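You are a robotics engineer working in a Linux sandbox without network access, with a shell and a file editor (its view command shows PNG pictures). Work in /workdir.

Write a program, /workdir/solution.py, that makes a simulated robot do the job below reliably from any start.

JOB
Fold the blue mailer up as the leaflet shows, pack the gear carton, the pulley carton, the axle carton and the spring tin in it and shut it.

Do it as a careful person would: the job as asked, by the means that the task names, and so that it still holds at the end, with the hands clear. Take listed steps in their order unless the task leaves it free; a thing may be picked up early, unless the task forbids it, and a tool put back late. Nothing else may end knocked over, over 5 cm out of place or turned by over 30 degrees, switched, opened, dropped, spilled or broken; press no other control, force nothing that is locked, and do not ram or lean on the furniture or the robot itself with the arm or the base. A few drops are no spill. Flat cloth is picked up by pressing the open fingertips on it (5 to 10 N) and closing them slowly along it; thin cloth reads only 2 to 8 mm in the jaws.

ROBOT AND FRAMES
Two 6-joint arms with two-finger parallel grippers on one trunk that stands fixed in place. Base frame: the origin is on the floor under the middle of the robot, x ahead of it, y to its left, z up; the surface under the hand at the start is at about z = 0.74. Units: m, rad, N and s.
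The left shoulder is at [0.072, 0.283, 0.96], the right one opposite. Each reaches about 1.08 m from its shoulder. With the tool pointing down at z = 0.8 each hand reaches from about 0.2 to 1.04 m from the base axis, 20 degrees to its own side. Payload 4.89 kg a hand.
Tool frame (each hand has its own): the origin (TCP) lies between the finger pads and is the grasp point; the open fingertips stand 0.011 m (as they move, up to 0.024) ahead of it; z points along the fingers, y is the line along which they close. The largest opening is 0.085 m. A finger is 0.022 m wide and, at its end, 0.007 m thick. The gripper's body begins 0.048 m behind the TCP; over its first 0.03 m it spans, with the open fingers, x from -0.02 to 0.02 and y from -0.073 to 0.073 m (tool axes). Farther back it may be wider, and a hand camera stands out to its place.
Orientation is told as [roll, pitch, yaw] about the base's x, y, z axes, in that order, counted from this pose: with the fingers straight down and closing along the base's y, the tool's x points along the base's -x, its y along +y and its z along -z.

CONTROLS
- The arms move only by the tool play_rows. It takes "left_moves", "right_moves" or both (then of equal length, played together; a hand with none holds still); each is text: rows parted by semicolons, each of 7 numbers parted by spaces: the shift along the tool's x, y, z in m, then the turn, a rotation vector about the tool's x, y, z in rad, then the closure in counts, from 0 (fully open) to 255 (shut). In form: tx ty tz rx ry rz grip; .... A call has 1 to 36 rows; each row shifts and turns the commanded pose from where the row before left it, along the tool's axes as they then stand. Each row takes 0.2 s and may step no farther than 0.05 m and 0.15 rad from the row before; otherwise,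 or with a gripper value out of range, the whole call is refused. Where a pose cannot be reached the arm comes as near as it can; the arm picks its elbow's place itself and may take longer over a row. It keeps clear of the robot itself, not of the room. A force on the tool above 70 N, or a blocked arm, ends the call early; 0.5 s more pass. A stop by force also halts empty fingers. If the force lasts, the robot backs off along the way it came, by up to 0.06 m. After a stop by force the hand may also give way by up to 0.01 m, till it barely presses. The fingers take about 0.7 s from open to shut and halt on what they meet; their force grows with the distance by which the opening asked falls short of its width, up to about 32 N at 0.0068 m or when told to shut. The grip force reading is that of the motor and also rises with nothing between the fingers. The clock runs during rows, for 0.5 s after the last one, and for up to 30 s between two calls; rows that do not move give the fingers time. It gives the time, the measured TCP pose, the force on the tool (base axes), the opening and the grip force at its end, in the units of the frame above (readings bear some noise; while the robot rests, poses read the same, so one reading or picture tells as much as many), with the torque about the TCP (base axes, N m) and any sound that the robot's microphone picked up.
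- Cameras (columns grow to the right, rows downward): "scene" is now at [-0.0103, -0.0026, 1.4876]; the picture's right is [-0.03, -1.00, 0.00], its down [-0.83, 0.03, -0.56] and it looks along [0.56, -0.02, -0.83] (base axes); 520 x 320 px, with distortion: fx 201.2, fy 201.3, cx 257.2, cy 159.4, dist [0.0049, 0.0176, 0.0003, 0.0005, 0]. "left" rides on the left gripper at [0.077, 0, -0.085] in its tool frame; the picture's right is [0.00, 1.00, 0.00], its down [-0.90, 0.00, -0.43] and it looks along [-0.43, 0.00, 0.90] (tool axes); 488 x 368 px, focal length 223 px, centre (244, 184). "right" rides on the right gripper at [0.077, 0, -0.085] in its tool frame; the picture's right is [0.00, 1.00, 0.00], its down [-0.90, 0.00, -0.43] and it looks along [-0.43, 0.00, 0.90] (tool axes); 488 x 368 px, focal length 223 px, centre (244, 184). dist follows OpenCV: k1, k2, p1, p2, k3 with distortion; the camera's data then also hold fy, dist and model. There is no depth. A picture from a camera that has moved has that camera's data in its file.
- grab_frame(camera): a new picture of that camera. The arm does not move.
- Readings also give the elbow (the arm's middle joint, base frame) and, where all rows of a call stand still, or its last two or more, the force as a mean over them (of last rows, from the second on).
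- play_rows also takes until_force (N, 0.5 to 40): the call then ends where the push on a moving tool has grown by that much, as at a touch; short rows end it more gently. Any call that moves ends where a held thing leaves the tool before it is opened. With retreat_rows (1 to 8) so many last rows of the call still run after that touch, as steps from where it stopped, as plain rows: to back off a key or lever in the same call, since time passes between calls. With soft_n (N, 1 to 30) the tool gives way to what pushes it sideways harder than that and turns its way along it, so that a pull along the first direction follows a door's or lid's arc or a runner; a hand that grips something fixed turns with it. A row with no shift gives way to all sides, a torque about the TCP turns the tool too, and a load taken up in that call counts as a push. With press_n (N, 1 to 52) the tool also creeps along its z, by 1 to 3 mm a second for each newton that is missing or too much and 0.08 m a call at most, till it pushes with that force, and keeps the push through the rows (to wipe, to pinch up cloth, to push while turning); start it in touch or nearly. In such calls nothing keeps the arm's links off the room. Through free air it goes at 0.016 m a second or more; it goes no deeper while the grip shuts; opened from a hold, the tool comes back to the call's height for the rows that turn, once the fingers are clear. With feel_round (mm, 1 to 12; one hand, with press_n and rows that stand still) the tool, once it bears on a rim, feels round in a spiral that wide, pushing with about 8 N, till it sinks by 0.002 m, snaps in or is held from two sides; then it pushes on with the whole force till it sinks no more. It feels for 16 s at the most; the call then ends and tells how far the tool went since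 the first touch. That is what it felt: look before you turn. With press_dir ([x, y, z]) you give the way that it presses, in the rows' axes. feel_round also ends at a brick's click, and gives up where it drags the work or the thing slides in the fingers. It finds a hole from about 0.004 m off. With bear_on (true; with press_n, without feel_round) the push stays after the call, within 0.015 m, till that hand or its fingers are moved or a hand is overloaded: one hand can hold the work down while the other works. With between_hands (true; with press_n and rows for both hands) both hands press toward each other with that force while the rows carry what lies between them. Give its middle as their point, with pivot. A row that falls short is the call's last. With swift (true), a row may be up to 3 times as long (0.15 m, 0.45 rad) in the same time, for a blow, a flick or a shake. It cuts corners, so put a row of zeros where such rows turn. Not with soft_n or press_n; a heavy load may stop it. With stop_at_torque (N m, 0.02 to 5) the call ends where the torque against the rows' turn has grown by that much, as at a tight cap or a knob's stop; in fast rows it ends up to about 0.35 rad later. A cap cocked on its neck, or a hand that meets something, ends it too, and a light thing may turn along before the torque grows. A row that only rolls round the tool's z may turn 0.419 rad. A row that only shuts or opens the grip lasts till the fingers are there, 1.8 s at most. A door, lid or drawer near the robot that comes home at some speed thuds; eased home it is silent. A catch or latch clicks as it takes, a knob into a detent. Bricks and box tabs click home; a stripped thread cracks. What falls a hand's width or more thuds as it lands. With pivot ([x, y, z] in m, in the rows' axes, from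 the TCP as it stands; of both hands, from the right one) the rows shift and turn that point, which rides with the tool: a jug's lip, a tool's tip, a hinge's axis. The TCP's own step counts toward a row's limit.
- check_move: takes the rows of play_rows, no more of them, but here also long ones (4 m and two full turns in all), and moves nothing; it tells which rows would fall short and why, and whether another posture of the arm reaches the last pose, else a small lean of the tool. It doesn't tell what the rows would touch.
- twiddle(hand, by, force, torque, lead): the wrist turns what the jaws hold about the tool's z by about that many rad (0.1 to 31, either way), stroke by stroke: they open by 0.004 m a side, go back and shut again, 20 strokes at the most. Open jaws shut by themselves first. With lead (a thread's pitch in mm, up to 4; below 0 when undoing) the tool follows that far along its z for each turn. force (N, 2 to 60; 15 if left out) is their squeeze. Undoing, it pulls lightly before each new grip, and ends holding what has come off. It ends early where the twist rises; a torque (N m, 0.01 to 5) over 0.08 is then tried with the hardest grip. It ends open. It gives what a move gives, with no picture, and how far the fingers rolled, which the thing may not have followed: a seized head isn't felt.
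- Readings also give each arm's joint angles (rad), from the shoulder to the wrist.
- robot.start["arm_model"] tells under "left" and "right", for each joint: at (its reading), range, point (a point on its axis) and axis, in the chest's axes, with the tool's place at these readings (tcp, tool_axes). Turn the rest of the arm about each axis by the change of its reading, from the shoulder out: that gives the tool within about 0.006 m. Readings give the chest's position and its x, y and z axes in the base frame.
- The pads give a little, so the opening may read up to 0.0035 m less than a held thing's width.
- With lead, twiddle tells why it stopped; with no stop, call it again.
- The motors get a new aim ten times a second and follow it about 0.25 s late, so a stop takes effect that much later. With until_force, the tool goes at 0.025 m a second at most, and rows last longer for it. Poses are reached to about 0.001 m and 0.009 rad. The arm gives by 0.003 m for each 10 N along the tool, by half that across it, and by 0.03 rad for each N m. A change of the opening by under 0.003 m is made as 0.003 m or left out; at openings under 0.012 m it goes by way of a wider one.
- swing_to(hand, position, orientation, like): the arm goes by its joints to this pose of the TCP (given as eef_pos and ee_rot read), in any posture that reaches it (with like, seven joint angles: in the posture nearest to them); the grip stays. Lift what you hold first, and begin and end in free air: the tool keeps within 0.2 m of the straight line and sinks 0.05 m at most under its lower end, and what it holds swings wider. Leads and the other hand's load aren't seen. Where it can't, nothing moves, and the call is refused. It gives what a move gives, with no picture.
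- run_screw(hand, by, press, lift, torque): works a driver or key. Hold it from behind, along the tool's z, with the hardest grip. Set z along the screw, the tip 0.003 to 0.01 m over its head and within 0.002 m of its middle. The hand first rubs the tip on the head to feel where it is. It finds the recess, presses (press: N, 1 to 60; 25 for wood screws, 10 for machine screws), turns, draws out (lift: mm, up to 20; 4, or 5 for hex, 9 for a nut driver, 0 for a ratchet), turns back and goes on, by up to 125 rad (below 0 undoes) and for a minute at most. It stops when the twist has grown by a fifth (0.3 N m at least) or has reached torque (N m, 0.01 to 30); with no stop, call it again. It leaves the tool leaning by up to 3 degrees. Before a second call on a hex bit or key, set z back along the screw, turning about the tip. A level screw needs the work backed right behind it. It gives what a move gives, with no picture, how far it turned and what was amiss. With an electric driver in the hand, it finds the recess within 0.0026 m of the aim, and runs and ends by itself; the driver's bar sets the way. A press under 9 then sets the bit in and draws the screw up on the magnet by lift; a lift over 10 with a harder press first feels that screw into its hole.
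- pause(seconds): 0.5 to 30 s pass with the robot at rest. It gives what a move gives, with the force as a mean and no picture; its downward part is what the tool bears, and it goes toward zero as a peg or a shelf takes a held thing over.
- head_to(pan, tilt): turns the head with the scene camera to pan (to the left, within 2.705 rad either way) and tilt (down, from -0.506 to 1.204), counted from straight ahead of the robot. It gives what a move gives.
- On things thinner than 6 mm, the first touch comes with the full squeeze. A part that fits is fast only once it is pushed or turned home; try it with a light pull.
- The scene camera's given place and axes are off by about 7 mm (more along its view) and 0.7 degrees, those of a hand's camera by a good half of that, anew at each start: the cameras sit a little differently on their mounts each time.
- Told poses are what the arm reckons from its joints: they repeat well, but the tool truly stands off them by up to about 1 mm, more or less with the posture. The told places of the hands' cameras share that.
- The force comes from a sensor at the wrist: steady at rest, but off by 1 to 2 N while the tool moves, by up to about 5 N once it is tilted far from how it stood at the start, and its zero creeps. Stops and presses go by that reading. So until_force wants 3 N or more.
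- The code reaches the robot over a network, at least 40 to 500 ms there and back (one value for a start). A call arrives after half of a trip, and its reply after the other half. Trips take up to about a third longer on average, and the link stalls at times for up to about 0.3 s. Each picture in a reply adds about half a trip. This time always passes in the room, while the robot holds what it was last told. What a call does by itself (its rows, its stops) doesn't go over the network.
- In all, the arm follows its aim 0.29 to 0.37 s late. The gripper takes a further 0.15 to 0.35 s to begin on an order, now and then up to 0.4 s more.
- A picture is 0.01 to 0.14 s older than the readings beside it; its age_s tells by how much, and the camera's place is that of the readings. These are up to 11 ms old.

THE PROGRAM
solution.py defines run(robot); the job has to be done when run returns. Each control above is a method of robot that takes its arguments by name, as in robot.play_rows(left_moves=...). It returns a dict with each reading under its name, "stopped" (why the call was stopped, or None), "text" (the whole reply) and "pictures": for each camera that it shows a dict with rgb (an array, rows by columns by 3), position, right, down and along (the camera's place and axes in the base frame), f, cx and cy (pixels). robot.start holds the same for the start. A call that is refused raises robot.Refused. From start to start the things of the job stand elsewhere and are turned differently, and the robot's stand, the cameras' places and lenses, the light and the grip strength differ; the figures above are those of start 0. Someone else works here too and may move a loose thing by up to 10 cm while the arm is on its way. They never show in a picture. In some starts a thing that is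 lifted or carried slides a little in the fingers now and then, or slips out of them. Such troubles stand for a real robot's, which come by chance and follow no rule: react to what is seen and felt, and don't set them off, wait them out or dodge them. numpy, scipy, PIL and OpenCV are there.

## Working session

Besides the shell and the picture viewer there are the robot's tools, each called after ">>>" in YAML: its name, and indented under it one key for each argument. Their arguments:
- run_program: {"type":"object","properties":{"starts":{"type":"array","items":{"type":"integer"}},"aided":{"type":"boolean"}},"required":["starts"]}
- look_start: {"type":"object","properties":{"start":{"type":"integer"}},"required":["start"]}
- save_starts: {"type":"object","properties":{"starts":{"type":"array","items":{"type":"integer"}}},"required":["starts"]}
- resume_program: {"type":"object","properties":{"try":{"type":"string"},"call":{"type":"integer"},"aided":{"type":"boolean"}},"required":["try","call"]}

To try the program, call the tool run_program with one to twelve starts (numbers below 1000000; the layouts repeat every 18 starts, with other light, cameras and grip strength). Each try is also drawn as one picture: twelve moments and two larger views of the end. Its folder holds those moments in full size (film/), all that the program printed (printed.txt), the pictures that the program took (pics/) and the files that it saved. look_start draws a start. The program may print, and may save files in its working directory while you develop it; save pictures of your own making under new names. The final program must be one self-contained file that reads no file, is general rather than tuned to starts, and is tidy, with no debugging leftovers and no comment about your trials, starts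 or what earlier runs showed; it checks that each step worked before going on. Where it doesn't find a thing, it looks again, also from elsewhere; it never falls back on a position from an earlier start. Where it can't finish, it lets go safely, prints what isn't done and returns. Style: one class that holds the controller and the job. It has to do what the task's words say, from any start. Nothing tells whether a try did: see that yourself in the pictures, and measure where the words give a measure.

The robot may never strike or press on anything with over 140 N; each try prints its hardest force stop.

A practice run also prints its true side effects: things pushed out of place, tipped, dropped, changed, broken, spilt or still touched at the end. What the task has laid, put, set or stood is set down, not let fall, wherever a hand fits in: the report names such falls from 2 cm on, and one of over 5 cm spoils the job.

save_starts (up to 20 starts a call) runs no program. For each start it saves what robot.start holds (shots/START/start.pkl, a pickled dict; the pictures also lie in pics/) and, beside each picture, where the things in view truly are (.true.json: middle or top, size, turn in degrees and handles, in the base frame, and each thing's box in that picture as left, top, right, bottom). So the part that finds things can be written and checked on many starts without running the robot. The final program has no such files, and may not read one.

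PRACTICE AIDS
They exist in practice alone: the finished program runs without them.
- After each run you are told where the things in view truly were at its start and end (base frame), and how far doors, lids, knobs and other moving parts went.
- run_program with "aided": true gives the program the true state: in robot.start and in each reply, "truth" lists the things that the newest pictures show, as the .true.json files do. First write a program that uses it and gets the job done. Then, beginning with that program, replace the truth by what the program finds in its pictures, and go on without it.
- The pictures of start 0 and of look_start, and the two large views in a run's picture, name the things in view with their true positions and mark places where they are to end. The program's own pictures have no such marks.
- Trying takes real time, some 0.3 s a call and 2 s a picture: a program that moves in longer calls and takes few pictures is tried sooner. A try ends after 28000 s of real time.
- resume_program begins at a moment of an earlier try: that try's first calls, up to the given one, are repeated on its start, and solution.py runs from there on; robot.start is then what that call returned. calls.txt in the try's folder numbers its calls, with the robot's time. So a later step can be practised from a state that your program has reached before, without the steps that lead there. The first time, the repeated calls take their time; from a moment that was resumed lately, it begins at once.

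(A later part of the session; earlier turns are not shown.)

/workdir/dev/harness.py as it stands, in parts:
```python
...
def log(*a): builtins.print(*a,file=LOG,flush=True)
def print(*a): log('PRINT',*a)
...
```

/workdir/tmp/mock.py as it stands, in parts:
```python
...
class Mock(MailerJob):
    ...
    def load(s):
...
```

```bash
cd /workdir; grep -B12 -A12 "force on the tool passed" runs/059_start163/log.txt | cut -c1-260; grep -B12 -A6 "out of reach" runs/059_start163/log.txt | cut -c1-200
```

```text
#148 drag_flat R 194.7 -0.1 28.0 e -0.4 0.0 -0.1 F 1 -0 1 w46 o 0 0 0 
#149 drag_flat L -194.1 0.8 2.9 e 0.8 0.7 3.5 F 0 -3 12 w53 o -1 -1 15 
#150 drag_flat L -211.1 3.2 3.2 e 80.2 -47.3 -164.8 F -1 1 3 w45 o -0 -1 3 stopped in row 9 (left hand): the held thing left the tool; the commanded pose is now the measured one
#151 rise L -210.7 2.5 158.7 e 0.3 -0.7 -1.3 F 0 0 -0 w45 o 0 0 2 
#152 rise R 176.9 -6.1 159.0 e -1.2 -0.6 -1.0 F -0 -0 0 w45 o -0 -0 -1 
TRK #155 0.8s sh0.57 @ 372 -437 -106 err 1.2 0.9 -0.3 back=64? lid=15?  
#156 park L -613.9 -112.7 300.5 e 0.3 -0.5 0.5 F 0 0 1 w0 o -0 0 0 
#157 park R 84.7 59.2 300.1 e -0.0 -0.4 0.1 F 1 -0 -1 w0 o 0 -0 0 
PLAN front wall 11 372 -437 -106 -> 472 -327 -96 6.2s
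#158 drag_flat L -195.4 0.0 28.3 e -0.3 0.1 0.2 F 0 0 0 w45 o 1 -0 -1 
#159 drag_flat R 81.1 -9.8 28.9 e 1.1 0.2 0.8 F 1 -0 0 w45 o 0 0 -0 
#160 drag_flat L -195.3 -0.1 2.6 e -0.3 -0.1 4.5 F -1 -2 8 w46 o 0 -1 13 
#161 drag_flat L -260.3 82.0 2.7 e 34.4 23.6 -165.2 F 0 -0 1 w44 o -0 -0 -0 stopped in row 23 (right hand): the force on the tool passed its limit at 70 N (the readings are from after th
#162 rise L -259.2 81.2 158.9 e 1.2 -0.9 -1.1 F -0 -1 -0 w44 o 1 -1 5 
#163 rise R 4.9 0.5 159.4 e -0.8 -0.6 -0.6 F 0 -0 -0 w45 o -0 0 0 
PRINT Mishap in raising the front wall: the hands did not get through: stopped in row 23 (right hand): the force on the tool passed its limit at 70 N (the readings are from after the stop); the commanded pose is now the measured one.
#164 set_jaws L -258.4 81.3 161.6 e -0.0 0.1 0.0 F 0 0 0 w56 o 0 0 -0 
#165 retreat L -258.6 80.9 199.7 e -0.1 -0.2 -0.3 F -0 -0 -1 w56 o 0 0 -0 
#166 set_jaws R 5.0 0.7 161.9 e 0.1 0.0 -0.1 F 0 0 -0 w57 o 0 -0 -1 
#167 retreat R 5.0 0.9 199.8 e 0.0 0.2 -0.3 F 1 -0 -0 w57 o 0 -0 0 
#168 perch L -170.4 -70.2 199.7 e -0.4 -0.3 -0.4 F 1 -2 -1 w85 o 0 0 -0 
   ! right hand out of reach, approached as far as the arm can: row 6 (row 6: the arm would meet the other arm; short by 0.007 m and 0.035 rad)
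#169 perch R 140.8 -57.5 201.0 e -29.8 12.9 1.2 F 0 1 1 w85 o 1 -2 -1 out of reach
TRK #172 0.8s sh0.64 @ 402 -414 -114 err 0.6 1.0 -0.5 back=62? lid=15?  
   ! left hand out of reach, approached as far as the arm can: row 1 (row 1: the arm would meet the other arm; short by 0.036 m and 0.0 rad)
#173 park L -125.5 -110.2 202.2 e 430.6 102.1 -111.9 F 1 -1 -1 w85 o 0 1 1 out of reach
   ! right hand out of reach, approached as far as the arm can: row 1 (row 1: the arm would meet the other arm; short by 0.03 m and 0.0 rad)
#174 park R 180.6 -54.4 208.6 e 75.0 -109.7 -105.2 F 1 1 1 w85 o 1 -2 -2 out of reach
#158 drag_flat L -195.4 0.0 28.3 e -0.3 0.1 0.2 F 0 0 0 w45 o 1 -0 -1 
#159 drag_flat R 81.1 -9.8 28.9 e 1.1 0.2 0.8 F 1 -0 0 w45 o 0 0 -0 
#160 drag_flat L -195.3 -0.1 2.6 e -0.3 -0.1 4.5 F -1 -2 8 w46 o 0 -1 13 
#161 drag_flat L -260.3 82.0 2.7 e 34.4 23.6 -165.2 F 0 -0 1 w44 o -0 -0 -0 stopped in row 23 (right hand): the force on the tool passed its limit at 70 N (the readings are from after th
#162 rise L -259.2 81.2 158.9 e 1.2 -0.9 -1.1 F -0 -1 -0 w44 o 1 -1 5 
#163 rise R 4.9 0.5 159.4 e -0.8 -0.6 -0.6 F 0 -0 -0 w45 o -0 0 0 
PRINT Mishap in raising the front wall: the hands did not get through: stopped in row 23 (right hand): the force on the tool passed its limit at 70 N (the readings are from after the stop); the comman
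#164 set_jaws L -258.4 81.3 161.6 e -0.0 0.1 0.0 F 0 0 0 w56 o 0 0 -0 
#165 retreat L -258.6 80.9 199.7 e -0.1 -0.2 -0.3 F -0 -0 -1 w56 o 0 0 -0 
#166 set_jaws R 5.0 0.7 161.9 e 0.1 0.0 -0.1 F 0 0 -0 w57 o 0 -0 -1 
#167 retreat R 5.0 0.9 199.8 e 0.0 0.2 -0.3 F 1 -0 -0 w57 o 0 -0 0 
#168 perch L -170.4 -70.2 199.7 e -0.4 -0.3 -0.4 F 1 -2 -1 w85 o 0 0 -0 
   ! right hand out of reach, approached as far as the arm can: row 6 (row 6: the arm would meet the other arm; short by 0.007 m and 0.035 rad)
#169 perch R 140.8 -57.5 201.0 e -29.8 12.9 1.2 F 0 1 1 w85 o 1 -2 -1 out of reach
TRK #172 0.8s sh0.64 @ 402 -414 -114 err 0.6 1.0 -0.5 back=62? lid=15?  
   ! left hand out of reach, approached as far as the arm can: row 1 (row 1: the arm would meet the other arm; short by 0.036 m and 0.0 rad)
#173 park L -125.5 -110.2 202.2 e 430.6 102.1 -111.9 F 1 -1 -1 w85 o 0 1 1 out of reach
   ! right hand out of reach, approached as far as the arm can: row 1 (row 1: the arm would meet the other arm; short by 0.03 m and 0.0 rad)
#174 park R 180.6 -54.4 208.6 e 75.0 -109.7 -105.2 F 1 1 1 w85 o 1 -2 -2 out of reach
   ! left hand out of reach, approached as far as the arm can: row 1 (row 1: the arm would meet the other arm; short by 0.037 m and 0.0 rad)
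#175 park L -122.1 -106.6 189.9 e 430.6 102.1 -111.9 F 1 -2 -1 w0 o 1 1 0 out of reach
ITEM #178 gear carton NONE  tilt0 z749
ITEM #178 pulley carton -137 -198 234 err 1.0 -0.8 -1.0 tilt0 z749
ITEM #178 axle carton NONE  tilt0 z748
ITEM #178 spring tin NONE  tilt0 z749
=== again
TRK #181 0.2s sh0.65 @ 402 -414 -115 err 0.7 0.5 -0.6 front=-3? back=61? lid=14?  
PLAN front wall 9 402 -414 -115 -> 472 -324 -100 7.1s
   ! left hand out of reach, approached as far as the arm can: row 1 (row 1: the arm would meet the other arm; short by 0.037 m and 0.0 rad)
#182 park L -122.2 -107.1 189.9 e 430.4 103.0 -111.9 F 1 -2 -1 w0 o 1 1 0 out of reach
   ! right hand out of reach, approached as far as the arm can: row 1 (row 1: the arm would meet the other arm; short by 0.035 m and 0.0 rad)
#183 park R 176.8 -52.2 195.9 e 75.2 -109.6 -105.3 F 1 1 0 w0 o 1 -2 -1 out of reach
   ! left hand out of reach, approached as far as the arm can: row 1 (row 1: the arm would meet the other arm; short by 0.037 m and 0.0 rad)
#184 park L -122.2 -107.1 189.9 e 430.4 103.0 -111.9 F 1 -1 -1 w0 o 1 1 0 out of reach
#185 drag_flat L -194.6 0.0 28.5 e 0.4 0.0 0.4 F 1 -1 -0 w45 o 1 0 -0 
#186 drag_flat R 80.2 -10.1 28.1 e 0.2 -0.1 0.1 F 1 1 1 w45 o 1 -0 -0 
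#187 drag_flat L -194.6 -0.3 2.5 e 0.4 -0.3 4.4 F -1 -2 10 w46 o 0 -2 15 
#188 drag_flat L -293.1 -16.5 168.0 e -0.2 -0.3 0.0 F 0 0 -0 w45 o 1 0 -1 
TRK #191 1.0s sh0.70 @ 454 -376 -105 err 1.1 1.5 0.2 back=60 lid=14  
#192 park L -536.6 -159.4 300.0 e 0.7 0.1 0.0 F 0 0 -0 w0 o 0 0 -1 
--
#583 push_item L 41.2 24.4 89.5 e -0.4 -0.1 -0.5 F 0 -1 -1 w0 o 2 0 -0 
#584 push_item L 41.4 24.4 32.0 e -0.2 -0.2 0.0 F -0 0 0 w0 o 2 0 -0 
#585 touch_down L 41.2 23.9 7.6 e -0.3 -0.6 -0.4 F 1 -1 -1 w0 o 2 0 -0 
#586 push_item L -3.7 28.7 7.3 e -0.6 -0.5 -0.7 F 1 -0 -1 w0 o 2 0 -0 
#587 push_item L 2.2 28.3 7.9 e -0.6 -0.9 -0.1 F -0 -0 -1 w0 o 2 0 -0 
#588 rise L 2.0 28.1 89.6 e -0.3 -0.1 -0.4 F 0 -1 -1 w0 o 2 0 -0 
#589 look_inside L -0.3 -13.9 134.5 e -0.4 1.0 -0.3 F 1 -1 -0 w70 o 2 1 -0 
TRK #592 0.1s sh0.43 @ 435 -308 -99 err 1.7 1.8 -0.2 front=90 back=89(+2) lid=-30(-2) tuck=50 lfe=91? lbe=91? low=91? lr=93 liw=87 lw=94 rfe=94? rbe=92? row=89? rr=93 riw=86 rw=91  
ITEM #592 gear carton -51 24 181 err -4.2 0.5 0.0 tilt0 z752
#593 perch L -170.1 -70.0 200.7 e -0.1 0.1 0.8 F 1 -2 -1 w85 o 1 1 -0 
=== 15 packing the pulley carton  call 593 sim 1252 real 3031 cpu 108 mem 199
#594 park L -558.1 -93.2 300.9 e 0.5 -0.4 0.9 F 1 -1 -1 w0 o 1 1 -0 
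   ! right hand out of reach, approached as far as the arm can: row 3 (row 3: the arm would meet the robot's body; short by 0.033 m and 0.052 rad)
#595 pick R 95.8 -100.2 195.2 e 173.1 68.0 40.7 F 2 1 -1 w74 o 0 0 -0 out of reach
PRINT Mishap in packing the pulley carton: the right hand did not get through: out of reach.
#596 set_jaws L -558.6 -92.9 300.7 e 0.0 0.0 0.0 F 0 0 -1 w13 o 2 1 -0 
#597 retreat L -558.6 -92.9 300.7 e 0.0 0.0 0.0 F 0 0 -0 w13 o 2 1 -1 
#598 set_jaws R 96.9 -100.7 198.9 e 0.0 0.0 0.0 F 1 1 -0 w84 o 0 0 -1 
#599 retreat R 88.3 -88.9 199.6 e 0.2 0.6 -0.4 F 1 1 0 w84 o 0 0 -1 
#600 perch L -169.5 -72.1 200.3 e 0.5 -2.1 0.4 F 1 -2 -0 w85 o 1 1 0 
#601 perch R 170.3 -69.9 200.3 e 0.3 0.1 0.5 F 1 1 0 w84 o 1 -2 -1 
```

```bash
cd /workdir; python3 - <<'E'
import glob,re
for d in sorted(glob.glob('runs/059_*')):
    L=open(d+'/log.txt').read().split('\n')
    for i,l in enumerate(L):
        if ' crease_side ' in l and L[i+1].startswith('PAUSE') and float(l.split()[5])>40:
            h=l.split()[2]; p=lambda s:[float(x) for x in s.replace('|','').split()[1:]][(0 if h=='L' else 3):][:3]
            a,b=p(L[i+1]),p(L[i+3])
            print(d[-3:],h,'edge',' '.join(L[i-1].split()[3:14]),'| top',' '.join(l.split()[3:14]),'| d',[round(x-y,1) for x,y in zip(a,b)],'SLIP' if 'slipped' in L[i+4] else '')
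E
```

```text
156 L edge -244.2 -0.1 -0.7 e -2.2 -0.1 0.5 F -6 2 1 | top -219.0 -0.4 57.4 e -1.7 -0.3 -0.2 F -4 0 -1 | d [-2.6, -0.0, -0.1] 
156 R edge 244.5 -0.6 -0.4 e 3.1 -0.6 0.7 F 8 1 2 | top 218.9 -1.0 58.7 e 1.6 -0.9 1.0 F 3 -0 2 | d [0.5, -0.6, 0.1] SLIP
157 L edge -245.0 -0.3 0.0 e -1.1 -0.2 0.5 F -6 2 4 | top -217.4 0.0 58.3 e -0.1 0.1 0.0 F -3 1 2 | d [-0.6, 0.8, -0.1] SLIP
157 L edge -250.4 -0.2 -0.1 e -2.3 -0.2 0.4 F -8 0 4 | top -225.2 -0.1 44.5 e -0.8 -0.2 0.2 F -3 1 1 | d [-2.3, 0.5, 0.5] 
157 R edge 243.0 -0.2 -0.2 e 2.5 -0.3 0.6 F 7 0 2 | top 218.6 -0.5 58.1 e 1.3 -0.6 0.1 F 4 -0 3 | d [1.5, 0.5, 0.2] 
158 L edge -243.7 1.0 -0.3 e -1.7 0.8 0.6 F -7 -1 3 | top -218.3 1.1 57.9 e -1.1 0.9 0.0 F -3 -0 1 | d [-0.6, -0.4, -0.3] SLIP
158 L edge -249.5 -0.9 -0.5 e -1.5 -0.9 0.3 F -8 0 4 | top -222.8 -0.7 49.0 e -0.2 -0.7 -0.5 F -2 1 0 | d [-2.5, 0.2, 0.2] 
158 R edge 245.2 0.2 -0.4 e 2.9 0.1 0.4 F 7 1 2 | top 218.5 -0.2 57.8 e 1.1 -0.3 -0.2 F 4 1 2 | d [0.3, 0.1, -0.3] SLIP
158 R edge 250.1 -0.2 -0.4 e 2.0 -0.1 0.4 F 8 -1 3 | top 225.4 -0.2 40.5 e 0.6 -0.2 0.5 F 3 1 1 | d [2.9, 0.7, 0.9] 
159 L edge -244.5 0.2 -0.1 e -0.7 0.3 0.4 F -5 1 3 | top -217.7 -0.2 58.0 e -0.4 -0.2 -0.3 F -3 1 1 | d [-0.8, -0.3, -0.5] SLIP
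159 L edge -249.7 1.4 -0.2 e -1.7 1.3 0.5 F -5 0 3 | top -224.2 0.8 47.1 e -1.2 0.7 -0.1 F -2 1 0 | d [-2.6, 0.5, 0.6] 
159 R edge 245.6 0.4 -0.5 e 1.8 0.3 0.1 F 6 -1 2 | top 219.3 0.3 58.2 e 2.0 0.3 0.0 F 4 -1 1 | d [3.7, -0.6, 1.2] 
160 L edge -243.2 0.0 -0.5 e -1.1 0.0 0.5 F -6 0 5 | top -217.7 -0.0 58.0 e -0.5 -0.1 0.2 F -3 0 1 | d [-2.9, 0.4, 0.6] 
160 R edge 245.4 -0.1 -0.4 e 2.3 -0.1 0.8 F 6 -1 1 | top 218.1 -0.6 57.7 e 0.9 -0.6 0.1 F 3 0 2 | d [0.6, 0.1, 0.0] SLIP
160 R edge 250.8 0.2 -0.2 e 2.8 0.1 0.9 F 7 -1 2 | top 226.5 0.3 40.4 e 1.0 0.3 0.8 F 3 -0 1 | d [3.0, 0.9, 0.9] 
161 L edge -244.4 -0.0 -0.4 e -2.0 0.0 0.4 F -5 -0 4 | top -217.4 0.3 58.0 e -0.2 0.3 0.0 F 0 0 -1 | d [-0.6, -0.4, -0.6] SLIP
161 L edge -248.5 0.3 -0.5 e -2.9 0.3 0.2 F -12 2 5 | top -220.8 -0.3 57.9 e 0.3 -0.3 -0.2 F 0 0 -1 | d [0.2, 0.2, -1.0] SLIP
161 L edge -251.1 0.1 -0.3 e -1.3 0.1 0.6 F -7 1 4 | top -224.5 -0.2 48.0 e -0.3 -0.1 -0.6 F -3 0 0 | d [-1.8, 0.6, -0.4] 
161 R edge 245.1 -0.1 -0.4 e 2.1 0.0 0.6 F 6 -1 0 | top 217.9 0.1 58.0 e 0.7 0.2 0.2 F 3 -0 1 | d [2.5, 0.4, 0.7] 
162 L edge -243.2 0.8 -0.8 e -2.1 0.7 0.3 F -7 -0 4 | top -218.7 0.4 58.3 e -1.4 0.3 0.6 F -4 0 0 | d [-3.9, 0.6, 0.5] 
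162 R edge 245.7 -0.1 -0.3 e 2.4 -0.1 0.6 F 9 1 1 | top 218.7 -0.1 58.7 e 1.4 -0.1 0.8 F 4 -1 1 | d [3.6, 0.2, 1.4] 
163 L edge -243.4 -0.0 -0.4 e -1.4 0.0 0.3 F -7 1 3 | top -218.4 -0.4 57.7 e -1.2 -0.3 -0.4 F -4 -0 1 | d [-3.0, 0.0, 1.0] 
163 R edge 246.3 -0.2 -0.2 e 2.1 -0.2 0.8 F 9 -1 1 | top 217.9 -0.2 57.9 e 0.6 -0.2 0.1 F 4 0 1 | d [3.1, 0.4, 0.5] 
164 L edge -245.2 -0.3 0.3 e -0.7 -0.3 0.6 F -6 0 4 | top -217.6 0.2 59.2 e -0.4 0.2 0.7 F -3 -0 2 | d [-3.0, 0.9, 1.2] 
164 R edge 243.6 0.2 -0.3 e 2.3 0.3 0.1 F 6 -1 2 | top 219.0 0.6 58.3 e 1.7 0.7 -0.1 F 3 0 1 | d [2.8, 1.3, 1.2] 
165 L edge -243.8 -0.4 -0.0 e -1.6 -0.4 0.2 F -8 1 6 | top -217.9 -0.2 58.4 e -0.6 -0.2 -0.2 F -4 0 2 | d [-3.4, 0.5, 0.4] 
165 R edge 244.8 -0.2 -0.6 e 2.5 -0.3 0.2 F 6 -1 1 | top 218.5 -0.4 58.0 e 1.3 -0.5 0.0 F 3 0 2 | d [3.5, -1.1, 0.8] 
166 L edge -244.9 -0.2 -0.4 e -2.3 -0.2 0.4 F -7 -1 4 | top -218.7 -0.0 57.7 e -1.3 -0.0 -0.3 F -3 1 1 | d [-2.7, 0.0, 0.8] 
166 R edge 243.8 -0.8 -0.3 e 2.0 -0.7 0.4 F 6 1 2 | top 218.3 -0.4 58.0 e 1.1 -0.3 -0.1 F 4 -0 2 | d [3.2, 0.2, 1.1] 
167 L edge -244.3 1.1 -1.4 e -1.2 1.0 0.3 F -5 0 2 | top -217.9 0.8 57.8 e -0.7 0.7 0.7 F -4 -2 1 | d [-1.1, 0.4, -1.5] 
167 R edge 243.9 1.6 -0.5 e 1.9 1.5 0.5 F 5 0 2 | top 217.7 1.3 57.9 e 0.5 1.2 0.1 F 2 1 1 | d [0.7, 1.0, -0.7] SLIP
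167 R edge 248.8 0.5 -0.5 e 1.6 0.6 0.6 F 5 0 2 | top 223.8 0.4 41.9 e 0.9 0.5 0.1 F 2 -1 1 | d [2.7, -0.1, 1.4] 
```

```bash
cd /workdir; cat src/d_plan.py
```

```text
    # ---------------------------------------------------------------- making room

    def stages(self):
        """For each stage: its most awkward poses, where a fingertip lands on the table, and where the lid bars the way to an item."""
        def pinch(side):
            return [(HAND[side], (45 * side, -61.5, 38), pointing(90 - 90 * side, 20 * side))]

        def ears(side):
            return [(HAND[side], *self.ear_contact(side, *where)) for where in ((1, -36), (1, -36, 100), (1, 60), (-1, -36, 100), (-1, 90))]

        def wall(side):
            return [(HAND[side], (x * side, 0, z), pointing(-90)) for x, z in ((250, 0), (250, 60), (100, 15), (100, 110))]

        def wing(side):
            return [(HAND[side], (x * side, y, z), pointing(90 + 90 * side, 62 * side)) for x, y, z in ((188, 114, 143), (75, 50, 115))]

        panel = (LEFT, (-178, 0, 0), pointing(180, -30))
        return {
            "back wall": Stage([panel, (RIGHT, (-119, 233, 60), pointing(20)), (RIGHT, (-119, 172, 125), pointing(5, -10, 13))], [(-122, 240)]),
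            "front wall": Stage([panel, (RIGHT, (-85, -132, 0), pointing(0)), (RIGHT, (-78, -60, 55), pointing(0, 0, -12))], [(-85, -137)]),
            "lid": Stage([panel, (RIGHT, (-70, 115, 50), pointing(0, 0, 40)), (RIGHT, (-70, 165, 150), pointing(0, 0, 25)),
                          (RIGHT, (125, 70, 135), pointing(0, 10, 10))]),
            "right ears": Stage(pinch(-1) + ears(1)),
            "left side": Stage(pinch(1) + ears(-1) + wall(-1), [(-253, 0)]),
            "right side": Stage(pinch(-1) + wall(1) + wing(1), [(253, 0)]),
            "lid flaps": Stage(pinch(1) + wing(-1) + [(LEFT, (0, 61, 294), pointing(180)), (LEFT, (0, 75, 220), pointing(180, 0, -28)),
                                                     (LEFT, (0, 150, 155), pointing(180, 0, -29))]),
            "packing": Stage([(LEFT, (42, 0, 5), pointing(180)), (LEFT, (42, 0, 5), pointing(-90)), (LEFT, (26, -13, 105), pointing(-90))],
                             shade=[(x, y) for x in np.linspace(-97, 97, 5) for y in range(10, 300, 48)]),
            "shutting": Stage([(RIGHT, (110, -5, 66), pointing(0, 17)), (LEFT, (0, 115, 260), pointing(180, 0, 18)),
                               (LEFT, (0, -74, 68), pointing(180, 0, -25))]),
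        }

    def outline(self):
        """Points round the mailer's panels, in the mailer frame."""
        return np.unique(np.round(self.to_mailer(self.border_points(self.state)) * (1, 1, 0) / 6) * 6, axis=0)[::2]

    def from_items(self, names):
        """The distance of each cell of the map from the named items."""
        distances = [self.outside_item(name, self.items[name], self.table["grid"])[0] for name in names if name in self.items]
        return np.min(distances + [np.full(self.table["taken"].shape, 1000.0)], axis=0)

    def shortfall(self, layer, places, wanted):
        """By how much the nearest of some places (last axis but one) is nearer than wanted, on a map of distances."""
        return np.maximum((wanted - self.map_value(layer, places)).max(-1), 0)

    def awkwardness(self, stage, origins, yaw, from_taken, from_items):
        """What it costs to work a stage with the mailer at each origin; about 10 is worth a slide."""
        (poses, landings, shade), axes = stage, turn(z=yaw)
        leeway = np.min([self.leeway(hand, origins + axes @ (point - 24.5 * tool[:, 2]), axes @ tool) for hand, point, tool in poses], axis=0)
        hands = np.array([point + tool @ (out, 0, -back) for *_, point, tool in poses + [self.perch_place(side) for side in HAND]
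                          for out, back in ((0, 0), (0, 100), (60, 110), (0, 200), (0, 300))])
        cost = np.maximum(self.margin - leeway, 0) ** 2 / 14 + 1.5 * max(abs(yaw + 80) - 42, 0)
        for layer, wanted in ((self.table["from tall"], 75 - hands[:, 2] / 4), (from_taken, 45 - hands[:, 2] / 2.5)):
            cost += self.shortfall(layer, origins[..., None, :] + hands @ axes.T, wanted) / 2
        if shade:
            cost += 1.5 * self.shortfall(from_items, origins[..., None, :2] + shade @ axes[:2, :2].T, self.margin + 20)
        for x, y in landings:
            spot = origins[..., None, :] + axes @ (x, y, 0)
            cost += 4 * self.shortfall(self.table["from edge"], spot, 25) + 4 * self.shortfall(from_taken, spot, 35)
            cost += 2 * self.shortfall(self.table["from tall"], spot, 70) + 5 * (self.shortfall(from_items, spot, 28) > 0)
        return cost

    def no_slide(self):
        return vec(self.state["x"], self.state["y"], self.state["yaw"])[None]

    def plan_slide(self, stages, reluctance):
        """The cheapest way, as places (x, y, yaw), to where the first of the stages can be worked; staying is a way of one place."""
        (stage, *later), outline = stages, self.outline()
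        from_taken, from_items, from_edge = self.distances(self.table["taken"]), self.from_items(self.loose_items()), self.table["from edge"]
        if self.awkwardness(stage, self.frame[1], self.state["yaw"], from_taken, from_items) < reluctance:
            return self.no_slide()
        origins = self.level_grid(self.frame[1], 300, 10, self.state["z"])
        yaws = self.state["yaw"] + np.arange(-180, 181, 5)
        crossing, staying = np.full((2, len(yaws), *origins.shape[:2]), 1e4)
        floor = np.array([(x, y, 0) for x in (-108, 108) for y in (-61.5, 61.5)])
        for index, yaw in enumerate(yaws):
            if abs(yaw + 80) > max(abs(self.state["yaw"] + 80), 55) + 11:
                continue
            card, corners, core = (origins[:, :, None] + points @ turn(z=yaw).T for points in (outline, floor, 0.75 * floor))
            crossing[index] = (0.2 + 0.15 * self.shortfall(from_taken, card, 22) ** 2 + 0.2 * self.shortfall(from_items, card, 8)
                               + self.shortfall(from_edge, core, 15))
            staying[index] = (self.awkwardness(stage, origins, yaw, from_taken, from_items)
                              + sum(np.minimum(self.awkwardness(other, origins, yaw, from_taken, from_items) / 2, 7) for other in later)
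                              + 2 * self.shortfall(from_edge, corners, 15) + 2 * self.shortfall(self.table["from tall"], card, 20)
                              + (max(abs(yaw + 80) - 25, 0) / 5) ** 2)
        here = tuple(size // 2 for size in crossing.shape)
        staying[here] -= reluctance
        cost = np.full(crossing.shape, np.inf)
        cost[here] = 0
        for _ in range(70):
            cost = np.minimum(cost, crossing + np.minimum(ndimage.minimum_filter(cost, 3) + 0.1, ndimage.minimum_filter(
                cost, footprint=ndimage.generate_binary_structure(3, 1))))
        way = [np.unravel_index((cost + staying).argmin(), cost.shape)]
        while way[-1] != here:
            corner = np.maximum(np.subtract(way[-1], 1), 0)
            around = cost[tuple(slice(low, i + 2) for low, i in zip(corner, way[-1]))]
            way.append(tuple(corner + np.unravel_index(around.argmin(), around.shape)))
        return np.array([(*origins[row, column, :2], yaws[index]) for index, row, column in reversed(way)])

    def needed_room(self, way, stages):
        """The distance of each cell of the map from where the mailer will pass and from what the stages need free."""
        grid, axes = self.table["grid"], turn(z=way[-1, 2])[:2, :2]
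        swept = np.any([self.silhouette({**self.state, "x": x, "y": y, "yaw": yaw}, grid) for x, y, yaw in way], axis=0)
        spots = [way[-1, :2] + axes @ spot for stage in stages for spot in stage.landings + stage.shade]
        return np.min([self.distances(swept)] + [np.linalg.norm(grid[..., :2] - spot, axis=-1) - 22 for spot in spots], axis=0)

    def make_room(self, name):
        """Slides the mailer to where both arms can work on it, and sets aside the items that are in the way."""
        stages, moved = list(self.stages().values())[list(self.stages()).index(name):], []
        for count in range(14):
            way = self.plan_slide(stages, 10 + 1.5 * count)
            room = self.needed_room(way, stages[:1])
            in_the_way = [item for item in self.loose_items() if room[self.from_items([item]) < 0].min() < 6
                          and moved.count(item) < 2 and self.grips(item, any_way=True)]
            if not in_the_way and len(way) == 1:
                return
            self.park_both()
            for item in in_the_way:
                self.set_aside(item, self.needed_room(way, stages))
            moved += in_the_way
            if not in_the_way:
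                self.slide(way[:9])

    def ride(self, pose, way):
        """The poses of a hand that rides with the mailer along a way."""
        origin, turns = self.frame[1], [turn(z=yaw - self.state["yaw"]) for yaw in way[:, 2]]
        return [Pose(vec(*place[:2], origin[2]) + turned @ (pose.tcp - origin), turned @ pose.axes, pose.width)
                for place, turned in zip(way, turns)]

    def ease(self, hand, path):
        """The least room that a hand has along a path, within its range and from tall things."""
        return min(min(self.leeway(hand, tcp, axes), self.map_value(self.table["from tall"], tcp) - 55) for tcp, axes, _ in path)

    def slide(self, way):
        """Takes the mailer along a way of places (x, y, yaw)."""
        way = ndimage.zoom(np.vstack([way[:1], (way[:-2] + way[1:-1] + way[2:]) / 3, way[-1:]]), (3, 1), order=1)
        self.expected = dict(zip(("x", "y", "yaw"), way[-1]))
        if self.state["front"] > 70:
            self.drag_by_wall(way)
        else:
            self.drag_flat(np.vstack([way, 2 * way[-1] - way[-2]]))
        self.locate()
        self.park_both()

    def drag_by_wall(self, way):
        hand = max(SIDE, key=lambda hand: self.ease(hand, self.ride(self.pose(*self.wall_grip(SIDE[hand])), way)))
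        self.perch(hand)
        self.pinch_wall(SIDE[hand])
        self.move(hand, *self.ride(self.goal[hand], way))
        self.set_jaws(hand, 30)
        self.rise(hand, 150)

    def drag_flat(self, way):
        """Presses the open fingertips of both hands on the card, far apart so that it also follows their turn."""
        def stroke(hand, spot):
            middle = self.ride(self.pose((*spot, 0), np.eye(3)), way)[len(way) // 2].tcp
            axes = pointing(heading(self.shoulder(hand) - middle) - way[len(way) // 2, 2])
            down = [self.pose((*spot, height), axes, 45) for height in (28, 18, 10, 6, 3, 0, -2, -2)]
            along = self.ride(down[-1], way)
            return down + along + [along[-1]._replace(tcp=along[-1].tcp + (0, 0, up)) for up in (0, 0, 15, 50, 90, 130, 170)]

        def merit(paths):
            abreast = min(left.tcp[1] - right.tcp[1] for left, right in zip(paths[LEFT], paths[RIGHT]))
            return min(*(self.ease(hand, path) for hand, path in paths.items()), 40) + abreast / 8

        spots = [(-195, 0), (195, 0), (-80, -10), (80, -10)] + ([(0, -88), (0, 205)] if self.state["back"] < 10 else [])
        paths = max(({LEFT: stroke(LEFT, a), RIGHT: stroke(RIGHT, b)} for a, b in permutations(spots, 2)
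                     if np.hypot(*np.subtract(a, b)) > 260), key=merit)
        for hand, (first, *_) in paths.items():
            self.move(hand, self.in_reach(hand, first._replace(tcp=first.tcp + (0, 0, 270))), first._replace(tcp=first.tcp + (0, 0, 90)), first)
        stopped = self.play({hand: path[:8] for hand, path in paths.items()}) or self.play({hand: path[8:] for hand, path in paths.items()})
        for hand in SIDE:
            self.rise(hand, 160)
        if stopped and "held thing" not in stopped:
            raise RuntimeError(f"the hands did not get through: {stopped}")
```

```bash
cd /workdir; sed -n 158,164p runs/059_start163/calls.txt | cut -c1-700; grep -n -E "^(#1[2-6][0-9] drag|TRK #1[2-9]|PLAN)" runs/059_start163/log.txt | head -50 | cut -c1-170; ls runs/059_start163/film | head -20; grep -n "def play" -A42 src/b_control.py
```

```text
158 363.1 s play_rows
159 367.2 s play_rows
160 369.6 s play_rows
161 374.7 s play_rows
162 376.4 s play_rows
163 378.0 s play_rows
164 380.1 s play_rows
25:PLAN back wall 1 381 -501 -98 -> 371 -491 -93 6.8s
44:PLAN back wall 0 381 -501 -98 -> 381 -501 -98 0.0s
74:PLAN front wall 16 381 -502 -98 -> 461 -342 -98 6.4s
113:PLAN front wall 17 381 -502 -98 -> 471 -332 -98 6.6s
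114:#127 drag_flat L -195.0 -1.2 28.1 e 0.1 -1.1 0.1 F 1 -0 0 w45 o 0 0 0 
115:#128 drag_flat R 195.6 -1.4 29.1 e 0.6 -1.4 1.0 F 1 0 0 w46 o 1 0 1 
116:#129 drag_flat L -195.0 -1.4 2.7 e 0.0 -1.3 4.6 F -2 -2 10 w45 o -1 -0 9 
117:#130 drag_flat L -273.5 27.9 167.7 e 0.5 -0.3 -0.3 F 1 -0 -0 w45 o 0 -0 0 
118:TRK #133 0.9s sh0.53 @ 372 -449 -106 err 0.9 2.0 0.5 back=66? lid=17?  
121:PLAN front wall 12 372 -449 -106 -> 472 -329 -101 6.8s
122:#136 drag_flat L -195.1 0.4 28.5 e 0.0 0.4 0.4 F 0 0 0 w45 o 1 -0 0 
123:#137 drag_flat R 80.8 -10.0 28.4 e 0.8 -0.0 0.3 F 0 0 0 w46 o 0 0 -0 
124:#138 drag_flat L -195.0 -0.1 2.7 e 0.1 -0.1 4.6 F -1 -2 9 w46 o 2 -2 12 
125:#139 drag_flat L -204.7 -0.9 3.0 e 81.3 -86.6 -164.9 F 2 -1 1 w44 o 2 1 2 stopped in row 5 (right hand): the held thing left the tool; the commanded pose is now the m
128:TRK #144 0.9s sh0.62 @ 373 -446 -105 err 1.6 0.9 -0.4 back=64 lid=15  
131:PLAN front wall 11 373 -446 -105 -> 463 -336 -95 6.9s
132:#147 drag_flat L -194.3 -0.2 27.9 e 0.7 -0.2 -0.2 F 0 0 0 w46 o 1 -0 0 
133:#148 drag_flat R 194.7 -0.1 28.0 e -0.4 0.0 -0.1 F 1 -0 1 w46 o 0 0 0 
134:#149 drag_flat L -194.1 0.8 2.9 e 0.8 0.7 3.5 F 0 -3 12 w53 o -1 -1 15 
135:#150 drag_flat L -211.1 3.2 3.2 e 80.2 -47.3 -164.8 F -1 1 3 w45 o -0 -1 3 stopped in row 9 (left hand): the held thing left the tool; the commanded pose is now the m
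138:TRK #155 0.8s sh0.57 @ 372 -437 -106 err 1.2 0.9 -0.3 back=64? lid=15?  
141:PLAN front wall 11 372 -437 -106 -> 472 -327 -96 6.2s
142:#158 drag_flat L -195.4 0.0 28.3 e -0.3 0.1 0.2 F 0 0 0 w45 o 1 -0 -1 
143:#159 drag_flat R 81.1 -9.8 28.9 e 1.1 0.2 0.8 F 1 -0 0 w45 o 0 0 -0 
144:#160 drag_flat L -195.3 -0.1 2.6 e -0.3 -0.1 4.5 F -1 -2 8 w46 o 0 -1 13 
145:#161 drag_flat L -260.3 82.0 2.7 e 34.4 23.6 -165.2 F 0 -0 1 w44 o -0 -0 -0 stopped in row 23 (right hand): the force on the tool passed its limit at 70 N (the readin
156:TRK #172 0.8s sh0.64 @ 402 -414 -114 err 0.6 1.0 -0.5 back=62? lid=15?  
168:TRK #181 0.2s sh0.65 @ 402 -414 -115 err 0.7 0.5 -0.6 front=-3? back=61? lid=14?  
169:PLAN front wall 9 402 -414 -115 -> 472 -324 -100 7.1s
180:TRK #191 1.0s sh0.70 @ 454 -376 -105 err 1.1 1.5 0.2 back=60 lid=14  
183:PLAN front wall 0 454 -376 -105 -> 454 -376 -105 0.0s
186:TRK #198 0.2s sh0.52 @ 454 -377 -105 err 1.0 0.8 0.1 back=60? lid=13?  
211:PLAN lid 3 460 -378 -104 -> 430 -348 -89 5.8s
223:PLAN lid 0 431 -349 -89 -> 431 -349 -89 0.0s
252:PLAN right ears 0 432 -348 -89 -> 432 -348 -89 0.0s
278:PLAN left side 0 431 -349 -89 -> 431 -349 -89 0.0s
341:PLAN right side 0 433 -350 -89 -> 433 -350 -89 0.0s
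406:PLAN lid flaps 14 436 -351 -89 -> 526 -211 -59 2.6s
418:PLAN lid flaps 6 466 -271 -89 -> 526 -211 -59 2.6s
428:PLAN lid flaps 0 528 -211 -59 -> 528 -211 -59 0.0s
464:PLAN packing 10 534 -210 -59 -> 434 -310 -99 1.9s
476:PLAN packing 2 453 -289 -89 -> 433 -309 -99 1.6s
486:PLAN packing 0 434 -309 -99 -> 434 -309 -99 0.0s
540:PLAN packing 1 435 -309 -100 -> 435 -309 -105 2.1s
550:PLAN packing 0 435 -309 -105 -> 435 -309 -105 0.0s
661:PLAN shutting 14 435 -309 -105 -> 515 -169 -65 1.9s
673:PLAN shutting 9 455 -229 -95 -> 455 -139 -85 1.8s
683:PLAN shutting 0 446 -149 -90 -> 446 -149 -90 0.0s
00_0s.png
01_222s.png
02_547s.png
03_818s.png
04_989s.png
05_1170s.png
06_1277s.png
07_1312s.png
08_1395s.png
09_1448s.png
10_1515s.png
11_1566s.png
112:    def play(self, paths, **options):
113-        """One call of play_rows, with a path for one hand or for both; gives why it stopped."""
114-        moves = {hand + "_moves": ";".join(self.row(hand, pose) for pose in path) for hand, path in paths.items()}
115-        try:
116-            reply = self.note(self.robot.play_rows(**moves, **options))
117-        except self.robot.Refused as refusal:
118-            for hand in paths:
119-                self.settle(hand)
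120-            raise RuntimeError(f"a move was refused: {refusal}") from refusal
121-        return reply["stopped"] or ("out of reach" if "out of reach" in reply["text"] else "")
122-
123-    def move(self, hand, *poses, step=40, rows=1, slack=12, **options):
124-        """Takes a hand through poses, in steps no longer than `step` and with at least `rows` rows to each.
125-
126-        At the end of its range the hand may fall short by `slack`; if it misses by more, later plans keep a wider margin.
127-        """
128-        def rows_through(targets):
129-            return [row for a, b in zip([self.goal[hand], *targets], targets) for row in self.between(hand, a, b, step, rows)]
130-
131-        path, restarts = rows_through(poses), 0
132-        while path:
133-            part, path = path[:36], path[36:]
134-            stopped = self.play({hand: part}, **options)
135-            if not stopped:
136-                continue
137-            self.settle(hand)
138-            restarts += 1
139-            if "held thing" in stopped and restarts < 6:
140-                rest = part[min(int(re.search(r"row (\d+)", stopped)[1]), len(part)) - 1:]
141-                path = rows_through(rest[:1]) + rest[1:] + path
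142-            elif stopped == "out of reach" and np.linalg.norm(self.goal[hand].tcp - part[-1].tcp) < slack and restarts < 6:
143-                path = rows_through(path[:1]) + path[1:]
144-            else:
145-                self.margin += 15 * (stopped == "out of reach")
146-                raise RuntimeError(f"the {hand} hand did not get through: {stopped}")
147-
148-    def settle(self, hand):
149-        """Takes the measured pose as the commanded one."""
150-        self.goal[hand] = Pose(*self.measured(hand), self.goal[hand].width)
151-
152-    def shift(self, hand, by, **options):
153-        self.move(hand, self.goal[hand]._replace(tcp=self.goal[hand].tcp + self.frame[0] @ by), **options)
154-
```

```bash
cd /workdir; python3 - <<'E'
import pickle,glob,numpy as np
np.set_printoptions(precision=2,suppress=True,linewidth=200)
for f in sorted(glob.glob('runs/059_start163/trk0*.pkl'))[:16]:
    d=pickle.load(open(f,'rb')); r=d['views'][-1]['reply']
    print(f[-8:-4],'L',np.array(r['left_eef_pos']),np.array(r['left_elbow']),np.array(r['left_joint angles']),'\n     R',np.array(r['right_eef_pos']),np.array(r['right_elbow']),np.array(r['right_joint angles']))
E
sed -n 1,111p src/b_control.py; sed -n 154,260p src/b_control.py
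```

```text
0030 L [0.44 0.18 1.07] [-0.    0.43  1.38] [ 0.26 -0.14  0.    1.9   1.76  1.58 -1.78] 
     R [ 0.41 -0.53  1.06] [-0.05 -0.32  1.36] [-0.7  -0.36  0.    2.06  1.7   1.57 -1.88]
0054 L [ 0.34 -0.27  0.95] [0.17 0.24 1.33] [ 0.99  0.51  0.    1.57  2.46  1.55 -0.04] 
     R [ 0.29 -0.66  0.95] [ 0.05 -0.29  1.36] [-1.49 -0.32  0.    2.32  1.75  1.28 -2.3 ]
0060 L [ 0.41 -0.32  0.76] [0.28 0.16 1.22] [ 0.85  0.93  0.    1.45  2.75  1.17 -0.79] 
     R [ 0.29 -0.66  0.95] [ 0.06 -0.28  1.36] [-1.49 -0.32  0.    2.33  1.75  1.28 -2.3 ]
0080 L [ 0.41 -0.32  0.76] [0.28 0.16 1.22] [ 0.85  0.93  0.    1.46  2.76  1.17 -0.78] 
     R [ 0.29 -0.66  0.95] [ 0.06 -0.29  1.36] [-1.48 -0.31  0.    2.32  1.76  1.28 -2.3 ]
0086 L [ 0.34 -0.27  0.95] [0.17 0.24 1.33] [ 1.    0.52  0.    1.56  2.46  1.55 -0.04] 
     R [ 0.29 -0.66  0.95] [ 0.06 -0.29  1.36] [-1.48 -0.32  0.    2.32  1.76  1.28 -2.29]
0133 L [ 0.44 -0.23  0.93] [0.23 0.21 1.29] [ 0.86  0.7   0.    1.17  1.86  1.57 -0.34] 
     R [ 0.32 -0.6   0.93] [-0.01 -0.28  1.35] [-1.05 -0.39  0.    2.44  2.05  1.57 -0.24]
0144 L [ 0.43 -0.25  0.92] [0.23 0.2  1.28] [0.9  0.71 0.   1.17 1.89 1.57 0.09] 
     R [ 0.34 -0.51  0.92] [-0.07 -0.28  1.34] [-0.79 -0.45  0.    2.5   2.07  1.58 -0.81]
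0155 L [ 0.43 -0.24  0.92] [0.23 0.2  1.28] [0.88 0.7  0.   1.19 1.89 1.56 0.05] 
     R [ 0.32 -0.61  0.92] [-0.   -0.29  1.36] [-1.06 -0.35  0.    2.45  2.11  1.58 -0.67]
0172 L [ 0.35 -0.25  0.95] [0.17 0.26 1.34] [ 0.95  0.48  0.    1.62  2.48  1.48 -0.23] 
     R [ 0.27 -0.56  0.95] [ 0.04 -0.13  1.27] [-1.47 -0.74  0.    2.51  1.61  1.3  -1.99]
0181 L [ 0.35 -0.25  0.95] [0.17 0.26 1.34] [ 0.95  0.48  0.    1.62  2.47  1.48 -0.23] 
     R [ 0.27 -0.56  0.96] [ 0.04 -0.13  1.27] [-1.47 -0.74  0.    2.49  1.58  1.3  -1.98]
0191 L [ 0.51 -0.14  0.93] [0.24 0.26 1.31] [0.71 0.6  0.   1.33 1.93 1.57 0.09] 
     R [ 0.44 -0.41  0.93] [-0.01 -0.39  1.38] [-0.33 -0.19  0.    2.32  2.13  1.57 -0.59]
0198 L [ 0.43 -0.19  0.95] [0.18 0.29 1.34] [ 0.79  0.44  0.    1.68  2.48  1.44 -0.35] 
     R [ 0.34 -0.53  0.95] [-0.03 -0.19  1.31] [-1.19 -0.62  0.    2.5   1.78  1.21 -1.86]
0204 L [ 0.5  -0.2   0.76] [0.32 0.23 1.24] [ 0.61  0.85  0.    1.57  2.62  1.07 -1.17] 
     R [ 0.34 -0.53  0.95] [-0.03 -0.19  1.31] [-1.19 -0.62  0.    2.5   1.78  1.21 -1.86]
0222 L [ 0.5  -0.2   0.76] [0.32 0.23 1.24] [ 0.61  0.85  0.    1.57  2.62  1.07 -1.15] 
     R [ 0.34 -0.53  0.95] [-0.02 -0.19  1.31] [-1.19 -0.61  0.    2.5   1.78  1.2  -1.86]
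0228 L [ 0.43 -0.19  0.95] [0.18 0.28 1.34] [ 0.79  0.45  0.    1.68  2.49  1.44 -0.33] 
     R [ 0.34 -0.53  0.95] [-0.02 -0.19  1.31] [-1.19 -0.61  0.    2.5   1.79  1.2  -1.86]
0240 L [ 0.37 -0.3   0.91] [0.21 0.21 1.3 ] [ 0.93  0.64  0.    1.45  2.37  1.37 -0.59] 
     R [ 0.4  -0.53  1.06] [-0.05 -0.32  1.36] [-0.7  -0.37  0.    2.06  1.7   1.57 -1.88]

class MailerJob:
    """The controller and the job. A step that goes wrong raises RuntimeError and is tried again."""

    def __init__(self, robot):
        self.robot = robot
        self.reply = robot.start
        self.goal = {hand: Pose(*self.measured(hand), self.opening(hand)) for hand in SIDE}
        self.holds, self.stage, self.expected, self.margin, self.clicks = {}, None, {}, 36, 0
        self.state = {"x": 0.0, "y": 0.0, "yaw": 0.0, "z": 740.0, **dict.fromkeys(CREASES, 0.0),
                      **{(camera, i): 0.0 for camera in (LEFT, RIGHT, SCENE) for i in range(6)}}
        self.table_colour, self.table, self.items = {}, {}, {}
        self.model_card()

    # ---------------------------------------------------------------- readings and frames

    def note(self, reply):
        self.reply = {**self.reply, **reply}
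        self.clicks += sum(line.count("click") for line in reply["text"].splitlines() if line.startswith("heard"))
        return reply

    def measured(self, hand):
        axes = Rotation.from_euler("xyz", self.reply[hand + "_ee_rot"]).as_matrix() @ POINTING_DOWN
        return 1000 * vec(*self.reply[hand + "_eef_pos"]), axes

    def opening(self, hand):
        return 1000 * self.reply[hand + "_gripper_width"]

    def shoulder(self, hand):
        start = self.robot.start
        return 1000 * (vec(*start["chest position"]) + start["arm_model"][hand]["point"][0])

    @staticmethod
    def tip_length(width):
        """How far the fingertips stand ahead of the TCP."""
        return np.interp(width, [0, 18, 31, 45, 58, 72, 85.3], [24.5, 24.6, 23.8, 22.2, 19.9, 16, 11.2])

    @property
    def frame(self):
        return turn(z=self.state["yaw"]), vec(self.state["x"], self.state["y"], self.state["z"])

    def to_mailer(self, point):
        axes, origin = self.frame
        return (point - origin) @ axes

    def to_base(self, point):
        axes, origin = self.frame
        return origin + point @ axes.T

    def tip(self, hand, offset=(0, 0, 0)):
        tcp, axes = self.measured(hand)
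        return self.to_mailer(tcp + axes @ (vec(0, 0, self.tip_length(self.opening(hand))) + offset))

    def force(self, hand):
        return vec(*self.reply[hand + "_wrist_force"]) @ self.frame[0]

    def pose(self, point, axes, width=0.0, offset=(0, 0, 0)):
        """The pose that puts the middle of the fingertips, or a spot offset from it, at a point of the mailer frame."""
        axes = self.frame[0] @ axes
        return Pose(self.to_base(vec(*point)) - axes @ (vec(0, 0, self.tip_length(width)) + offset), axes, width)

    def leeway(self, hand, tcp, axes):
        """About how far the tool may stray from here before the arm is at a limit or meets the robot."""
        side, wrist = SIDE[hand], tcp - 242 * axes[:, 2]
        x, y, z = np.moveaxis(wrist - self.shoulder(hand), -1, 0)
        span = np.hypot(x, y)
        ahead = np.sqrt(np.maximum(span ** 2 - 133 ** 2, 1))
        swing = np.degrees(np.arctan2(y, x) - side * np.arctan2(133, ahead))
        pitch = np.degrees(np.arctan2(axes[0, 2] * cos(swing) + axes[1, 2] * sin(swing), -axes[2, 2]))
        stretch = np.hypot(ahead - 100 * cos(pitch), z - 100 * sin(pitch))
        outward = cos(pitch) * (axes[0, 0] * cos(swing) + axes[1, 0] * sin(swing)) + sin(pitch) * axes[2, 0]
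        roll_left = np.degrees(np.arccos(np.clip(outward, -1, 1))) - 5
        from_other = np.linalg.norm((wrist - self.shoulder(HAND[-side]))[..., :2], axis=-1)
        from_trunk = np.minimum(tcp[..., 0], wrist[..., 0]) + np.maximum(abs(wrist[..., 1]) - 450, 0) - 215
        return np.min([817 - stretch, stretch - 164, span - 208 + 1.2 * np.minimum(pitch, 0), 4 * roll_left,
                       from_other - 285 - 0.2 * (z - 100), from_trunk], axis=0)

    def in_reach(self, hand, pose):
        """The pose, drawn toward the middle of the arm's range as far as is needed."""
        home = vec(480, -300 * SIDE[hand], pose.tcp[2])
        places = np.linspace(pose.tcp, home, 40)
        return pose._replace(tcp=places[np.minimum(self.leeway(hand, places, pose.axes), 12).argmax()])

    # ---------------------------------------------------------------- motion

    def between(self, hand, a, b, step, rows):
        """Rows from one pose to the next; the hand rolls the way that keeps its last joint off its stop."""
        def angles(pose):
            lean_x, lean_y, roll = Rotation.from_matrix(pose.axes @ POINTING_DOWN).as_euler("XYZ", degrees=True)
            away = heading(pose.tcp - 242 * pose.axes[:, 2] - self.shoulder(hand)) - 12 * SIDE[hand]
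            return vec(lean_x, lean_y, away + wrap(roll - away))

        first, last = angles(a), angles(b)
        if abs(wrap(last[2] - first[2])) < 30:
            last[2] = first[2] + wrap(last[2] - first[2])
        count = int(max(rows, np.ceil(np.linalg.norm(b.tcp - a.tcp) / step), np.ceil(np.linalg.norm(last - first) / 7.5)))
        while True:
            turns = Rotation.from_euler("XYZ", np.linspace(first, last, count + 1), degrees=True)
            if (turns[:-1].inv() * turns[1:]).magnitude().max() < 0.145:
                break
            count += 1
        places = np.linspace(a.tcp, b.tcp, count + 1)
        return [Pose(tcp, axes @ POINTING_DOWN, b.width) for tcp, axes in zip(places[1:], turns[1:].as_matrix())]

    def row(self, hand, pose):
        """The row of play_rows that takes a hand on to a pose."""
        last, self.goal[hand] = self.goal[hand], pose
        change = np.r_[(pose.tcp - last.tcp) @ last.axes / 1000, Rotation.from_matrix(last.axes.T @ pose.axes).as_rotvec()]
        closure = np.interp(pose.width, [0, 2.7, 8, 12.6, 18, 31.3, 45.1, 58.5, 72.2, 85.3], [255, 245, 230, 215, 200, 160, 120, 80, 40, 0])
        return " ".join(f"{value:.6f}" for value in change) + f" {round(float(closure))}"


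    def set_jaws(self, hand, width, rows=4):
        self.move(hand, self.goal[hand]._replace(width=width), rows=rows)

    def pause(self, seconds):
        self.note(self.robot.pause(seconds=seconds))

    def touch_down(self, hand, depth=25, force=4, step=3.0):
        """Lowers the hand till it touches; gives the height of the fingertips."""
        start = self.goal[hand]
        path = self.between(hand, start, start._replace(tcp=start.tcp - (0, 0, depth)), step, 1)
        stopped = self.play({hand: path}, until_force=force)
        if "as much as was asked" in stopped:
            self.goal[hand] = start._replace(tcp=vec(*start.tcp[:2], self.measured(hand)[0][2]))
        elif stopped:
            self.settle(hand)
        return self.tip(hand)[2]

    def land(self, hand, point, axes, offset):
        """Sets the shut fingertips on the table beside the card, slowly since neither gives; returns their height."""
        self.move(hand, self.pose((*point[:2], 60), axes, 0, offset), self.pose((*point[:2], 25), axes, 0, offset))
        height = self.touch_down(hand, 31, step=0.9)
        self.keep_hold()
        if height > 2.2:
            raise RuntimeError("the fingertip came down on something")
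        return height

    def feel_edge(self, hand, direction, force, first=5.0):
        """Steps along the table till the card's edge pushes back."""
        before = self.force(hand) @ direction
        self.shift(hand, direction * first - (0, 0, 0.5), step=2)
        for _ in range(10):
            push = before - self.force(hand) @ direction
            if push > force - 0.7:
                return
            self.shift(hand, direction * (1.8 if push < 2.5 else max((force - push) / 3, 0.7)))
        raise RuntimeError("the fingertip did not meet the card's edge")

    def bear_down(self, hand, force):
        """Presses down, and keeps pressing while the other hand works."""
        down = [float(value) for value in -self.goal[hand].axes[2]]
        self.move(hand, self.goal[hand], rows=4, press_n=force, press_dir=down, bear_on=True)
        self.settle(hand)
        self.holds[hand] = force

    def keep_hold(self):
        """Presses down anew where a holding hand has let up."""
        for hand, force in list(self.holds.items()):
            if self.force(hand)[2] < 0.5 * force:
                self.bear_down(hand, force)

    def rise(self, hand, height):
        """Goes straight up from wherever the hand is, pressed in or not."""
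        for _ in range(2):
            self.settle(hand)
            if self.tip(hand)[2] < height - 5:
                self.shift(hand, (0, 0, height - self.tip(hand)[2]), slack=60)
        self.settle(hand)

    def overhead(self, hand, target, height, swing=0.0, width=0.0):
        """A pose for a view of a target on the table, with the camera swung from the side that faces the shoulder."""
        azimuth = heading(self.shoulder(hand) - target) + swing
        place = vec(target[0] + 38 * cos(azimuth), target[1] + 38 * sin(azimuth), self.state["z"] + height)
        return self.in_reach(hand, Pose(place + (0, 0, self.tip_length(width)), pointing(azimuth), width))

    def park(self, hand, work=None):
        """Takes the hand high up to its own side, out of the way of work at a point or at the mailer."""
        side, work = SIDE[hand], self.frame[1] if work is None else work
        parked = self.overhead(hand, vec(420, -side * np.clip(430 - side * work[1], 150, 500), 0), 300, 80 * side)
        if np.linalg.norm(self.measured(hand)[0] - parked.tcp) > 15:
            self.settle(hand)
            above = self.goal[hand]._replace(tcp=vec(*self.goal[hand].tcp[:2], parked.tcp[2]))
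            self.move(hand, self.in_reach(hand, above), parked, step=48, slack=np.inf)

    def park_both(self):
        """The left arm gets a second go, as the right one may have barred its way."""
        for hand in (LEFT, RIGHT, LEFT):
            self.park(hand)

    @staticmethod
    def perch_place(side):
        """Where a hand waits between steps: in front of its corner of the mailer, which its camera sees between the jaws."""
        return vec(170 * side, -70, 200), pointing(-90 + 50 * side, 17 * side, -14)

    def perch(self, hand):
        if abs(wrap(self.state["yaw"] + 80)) > 65:
            self.park(hand)
        else:
            self.move(hand, self.in_reach(hand, self.pose(*self.perch_place(SIDE[hand]), 85)), slack=np.inf)
```

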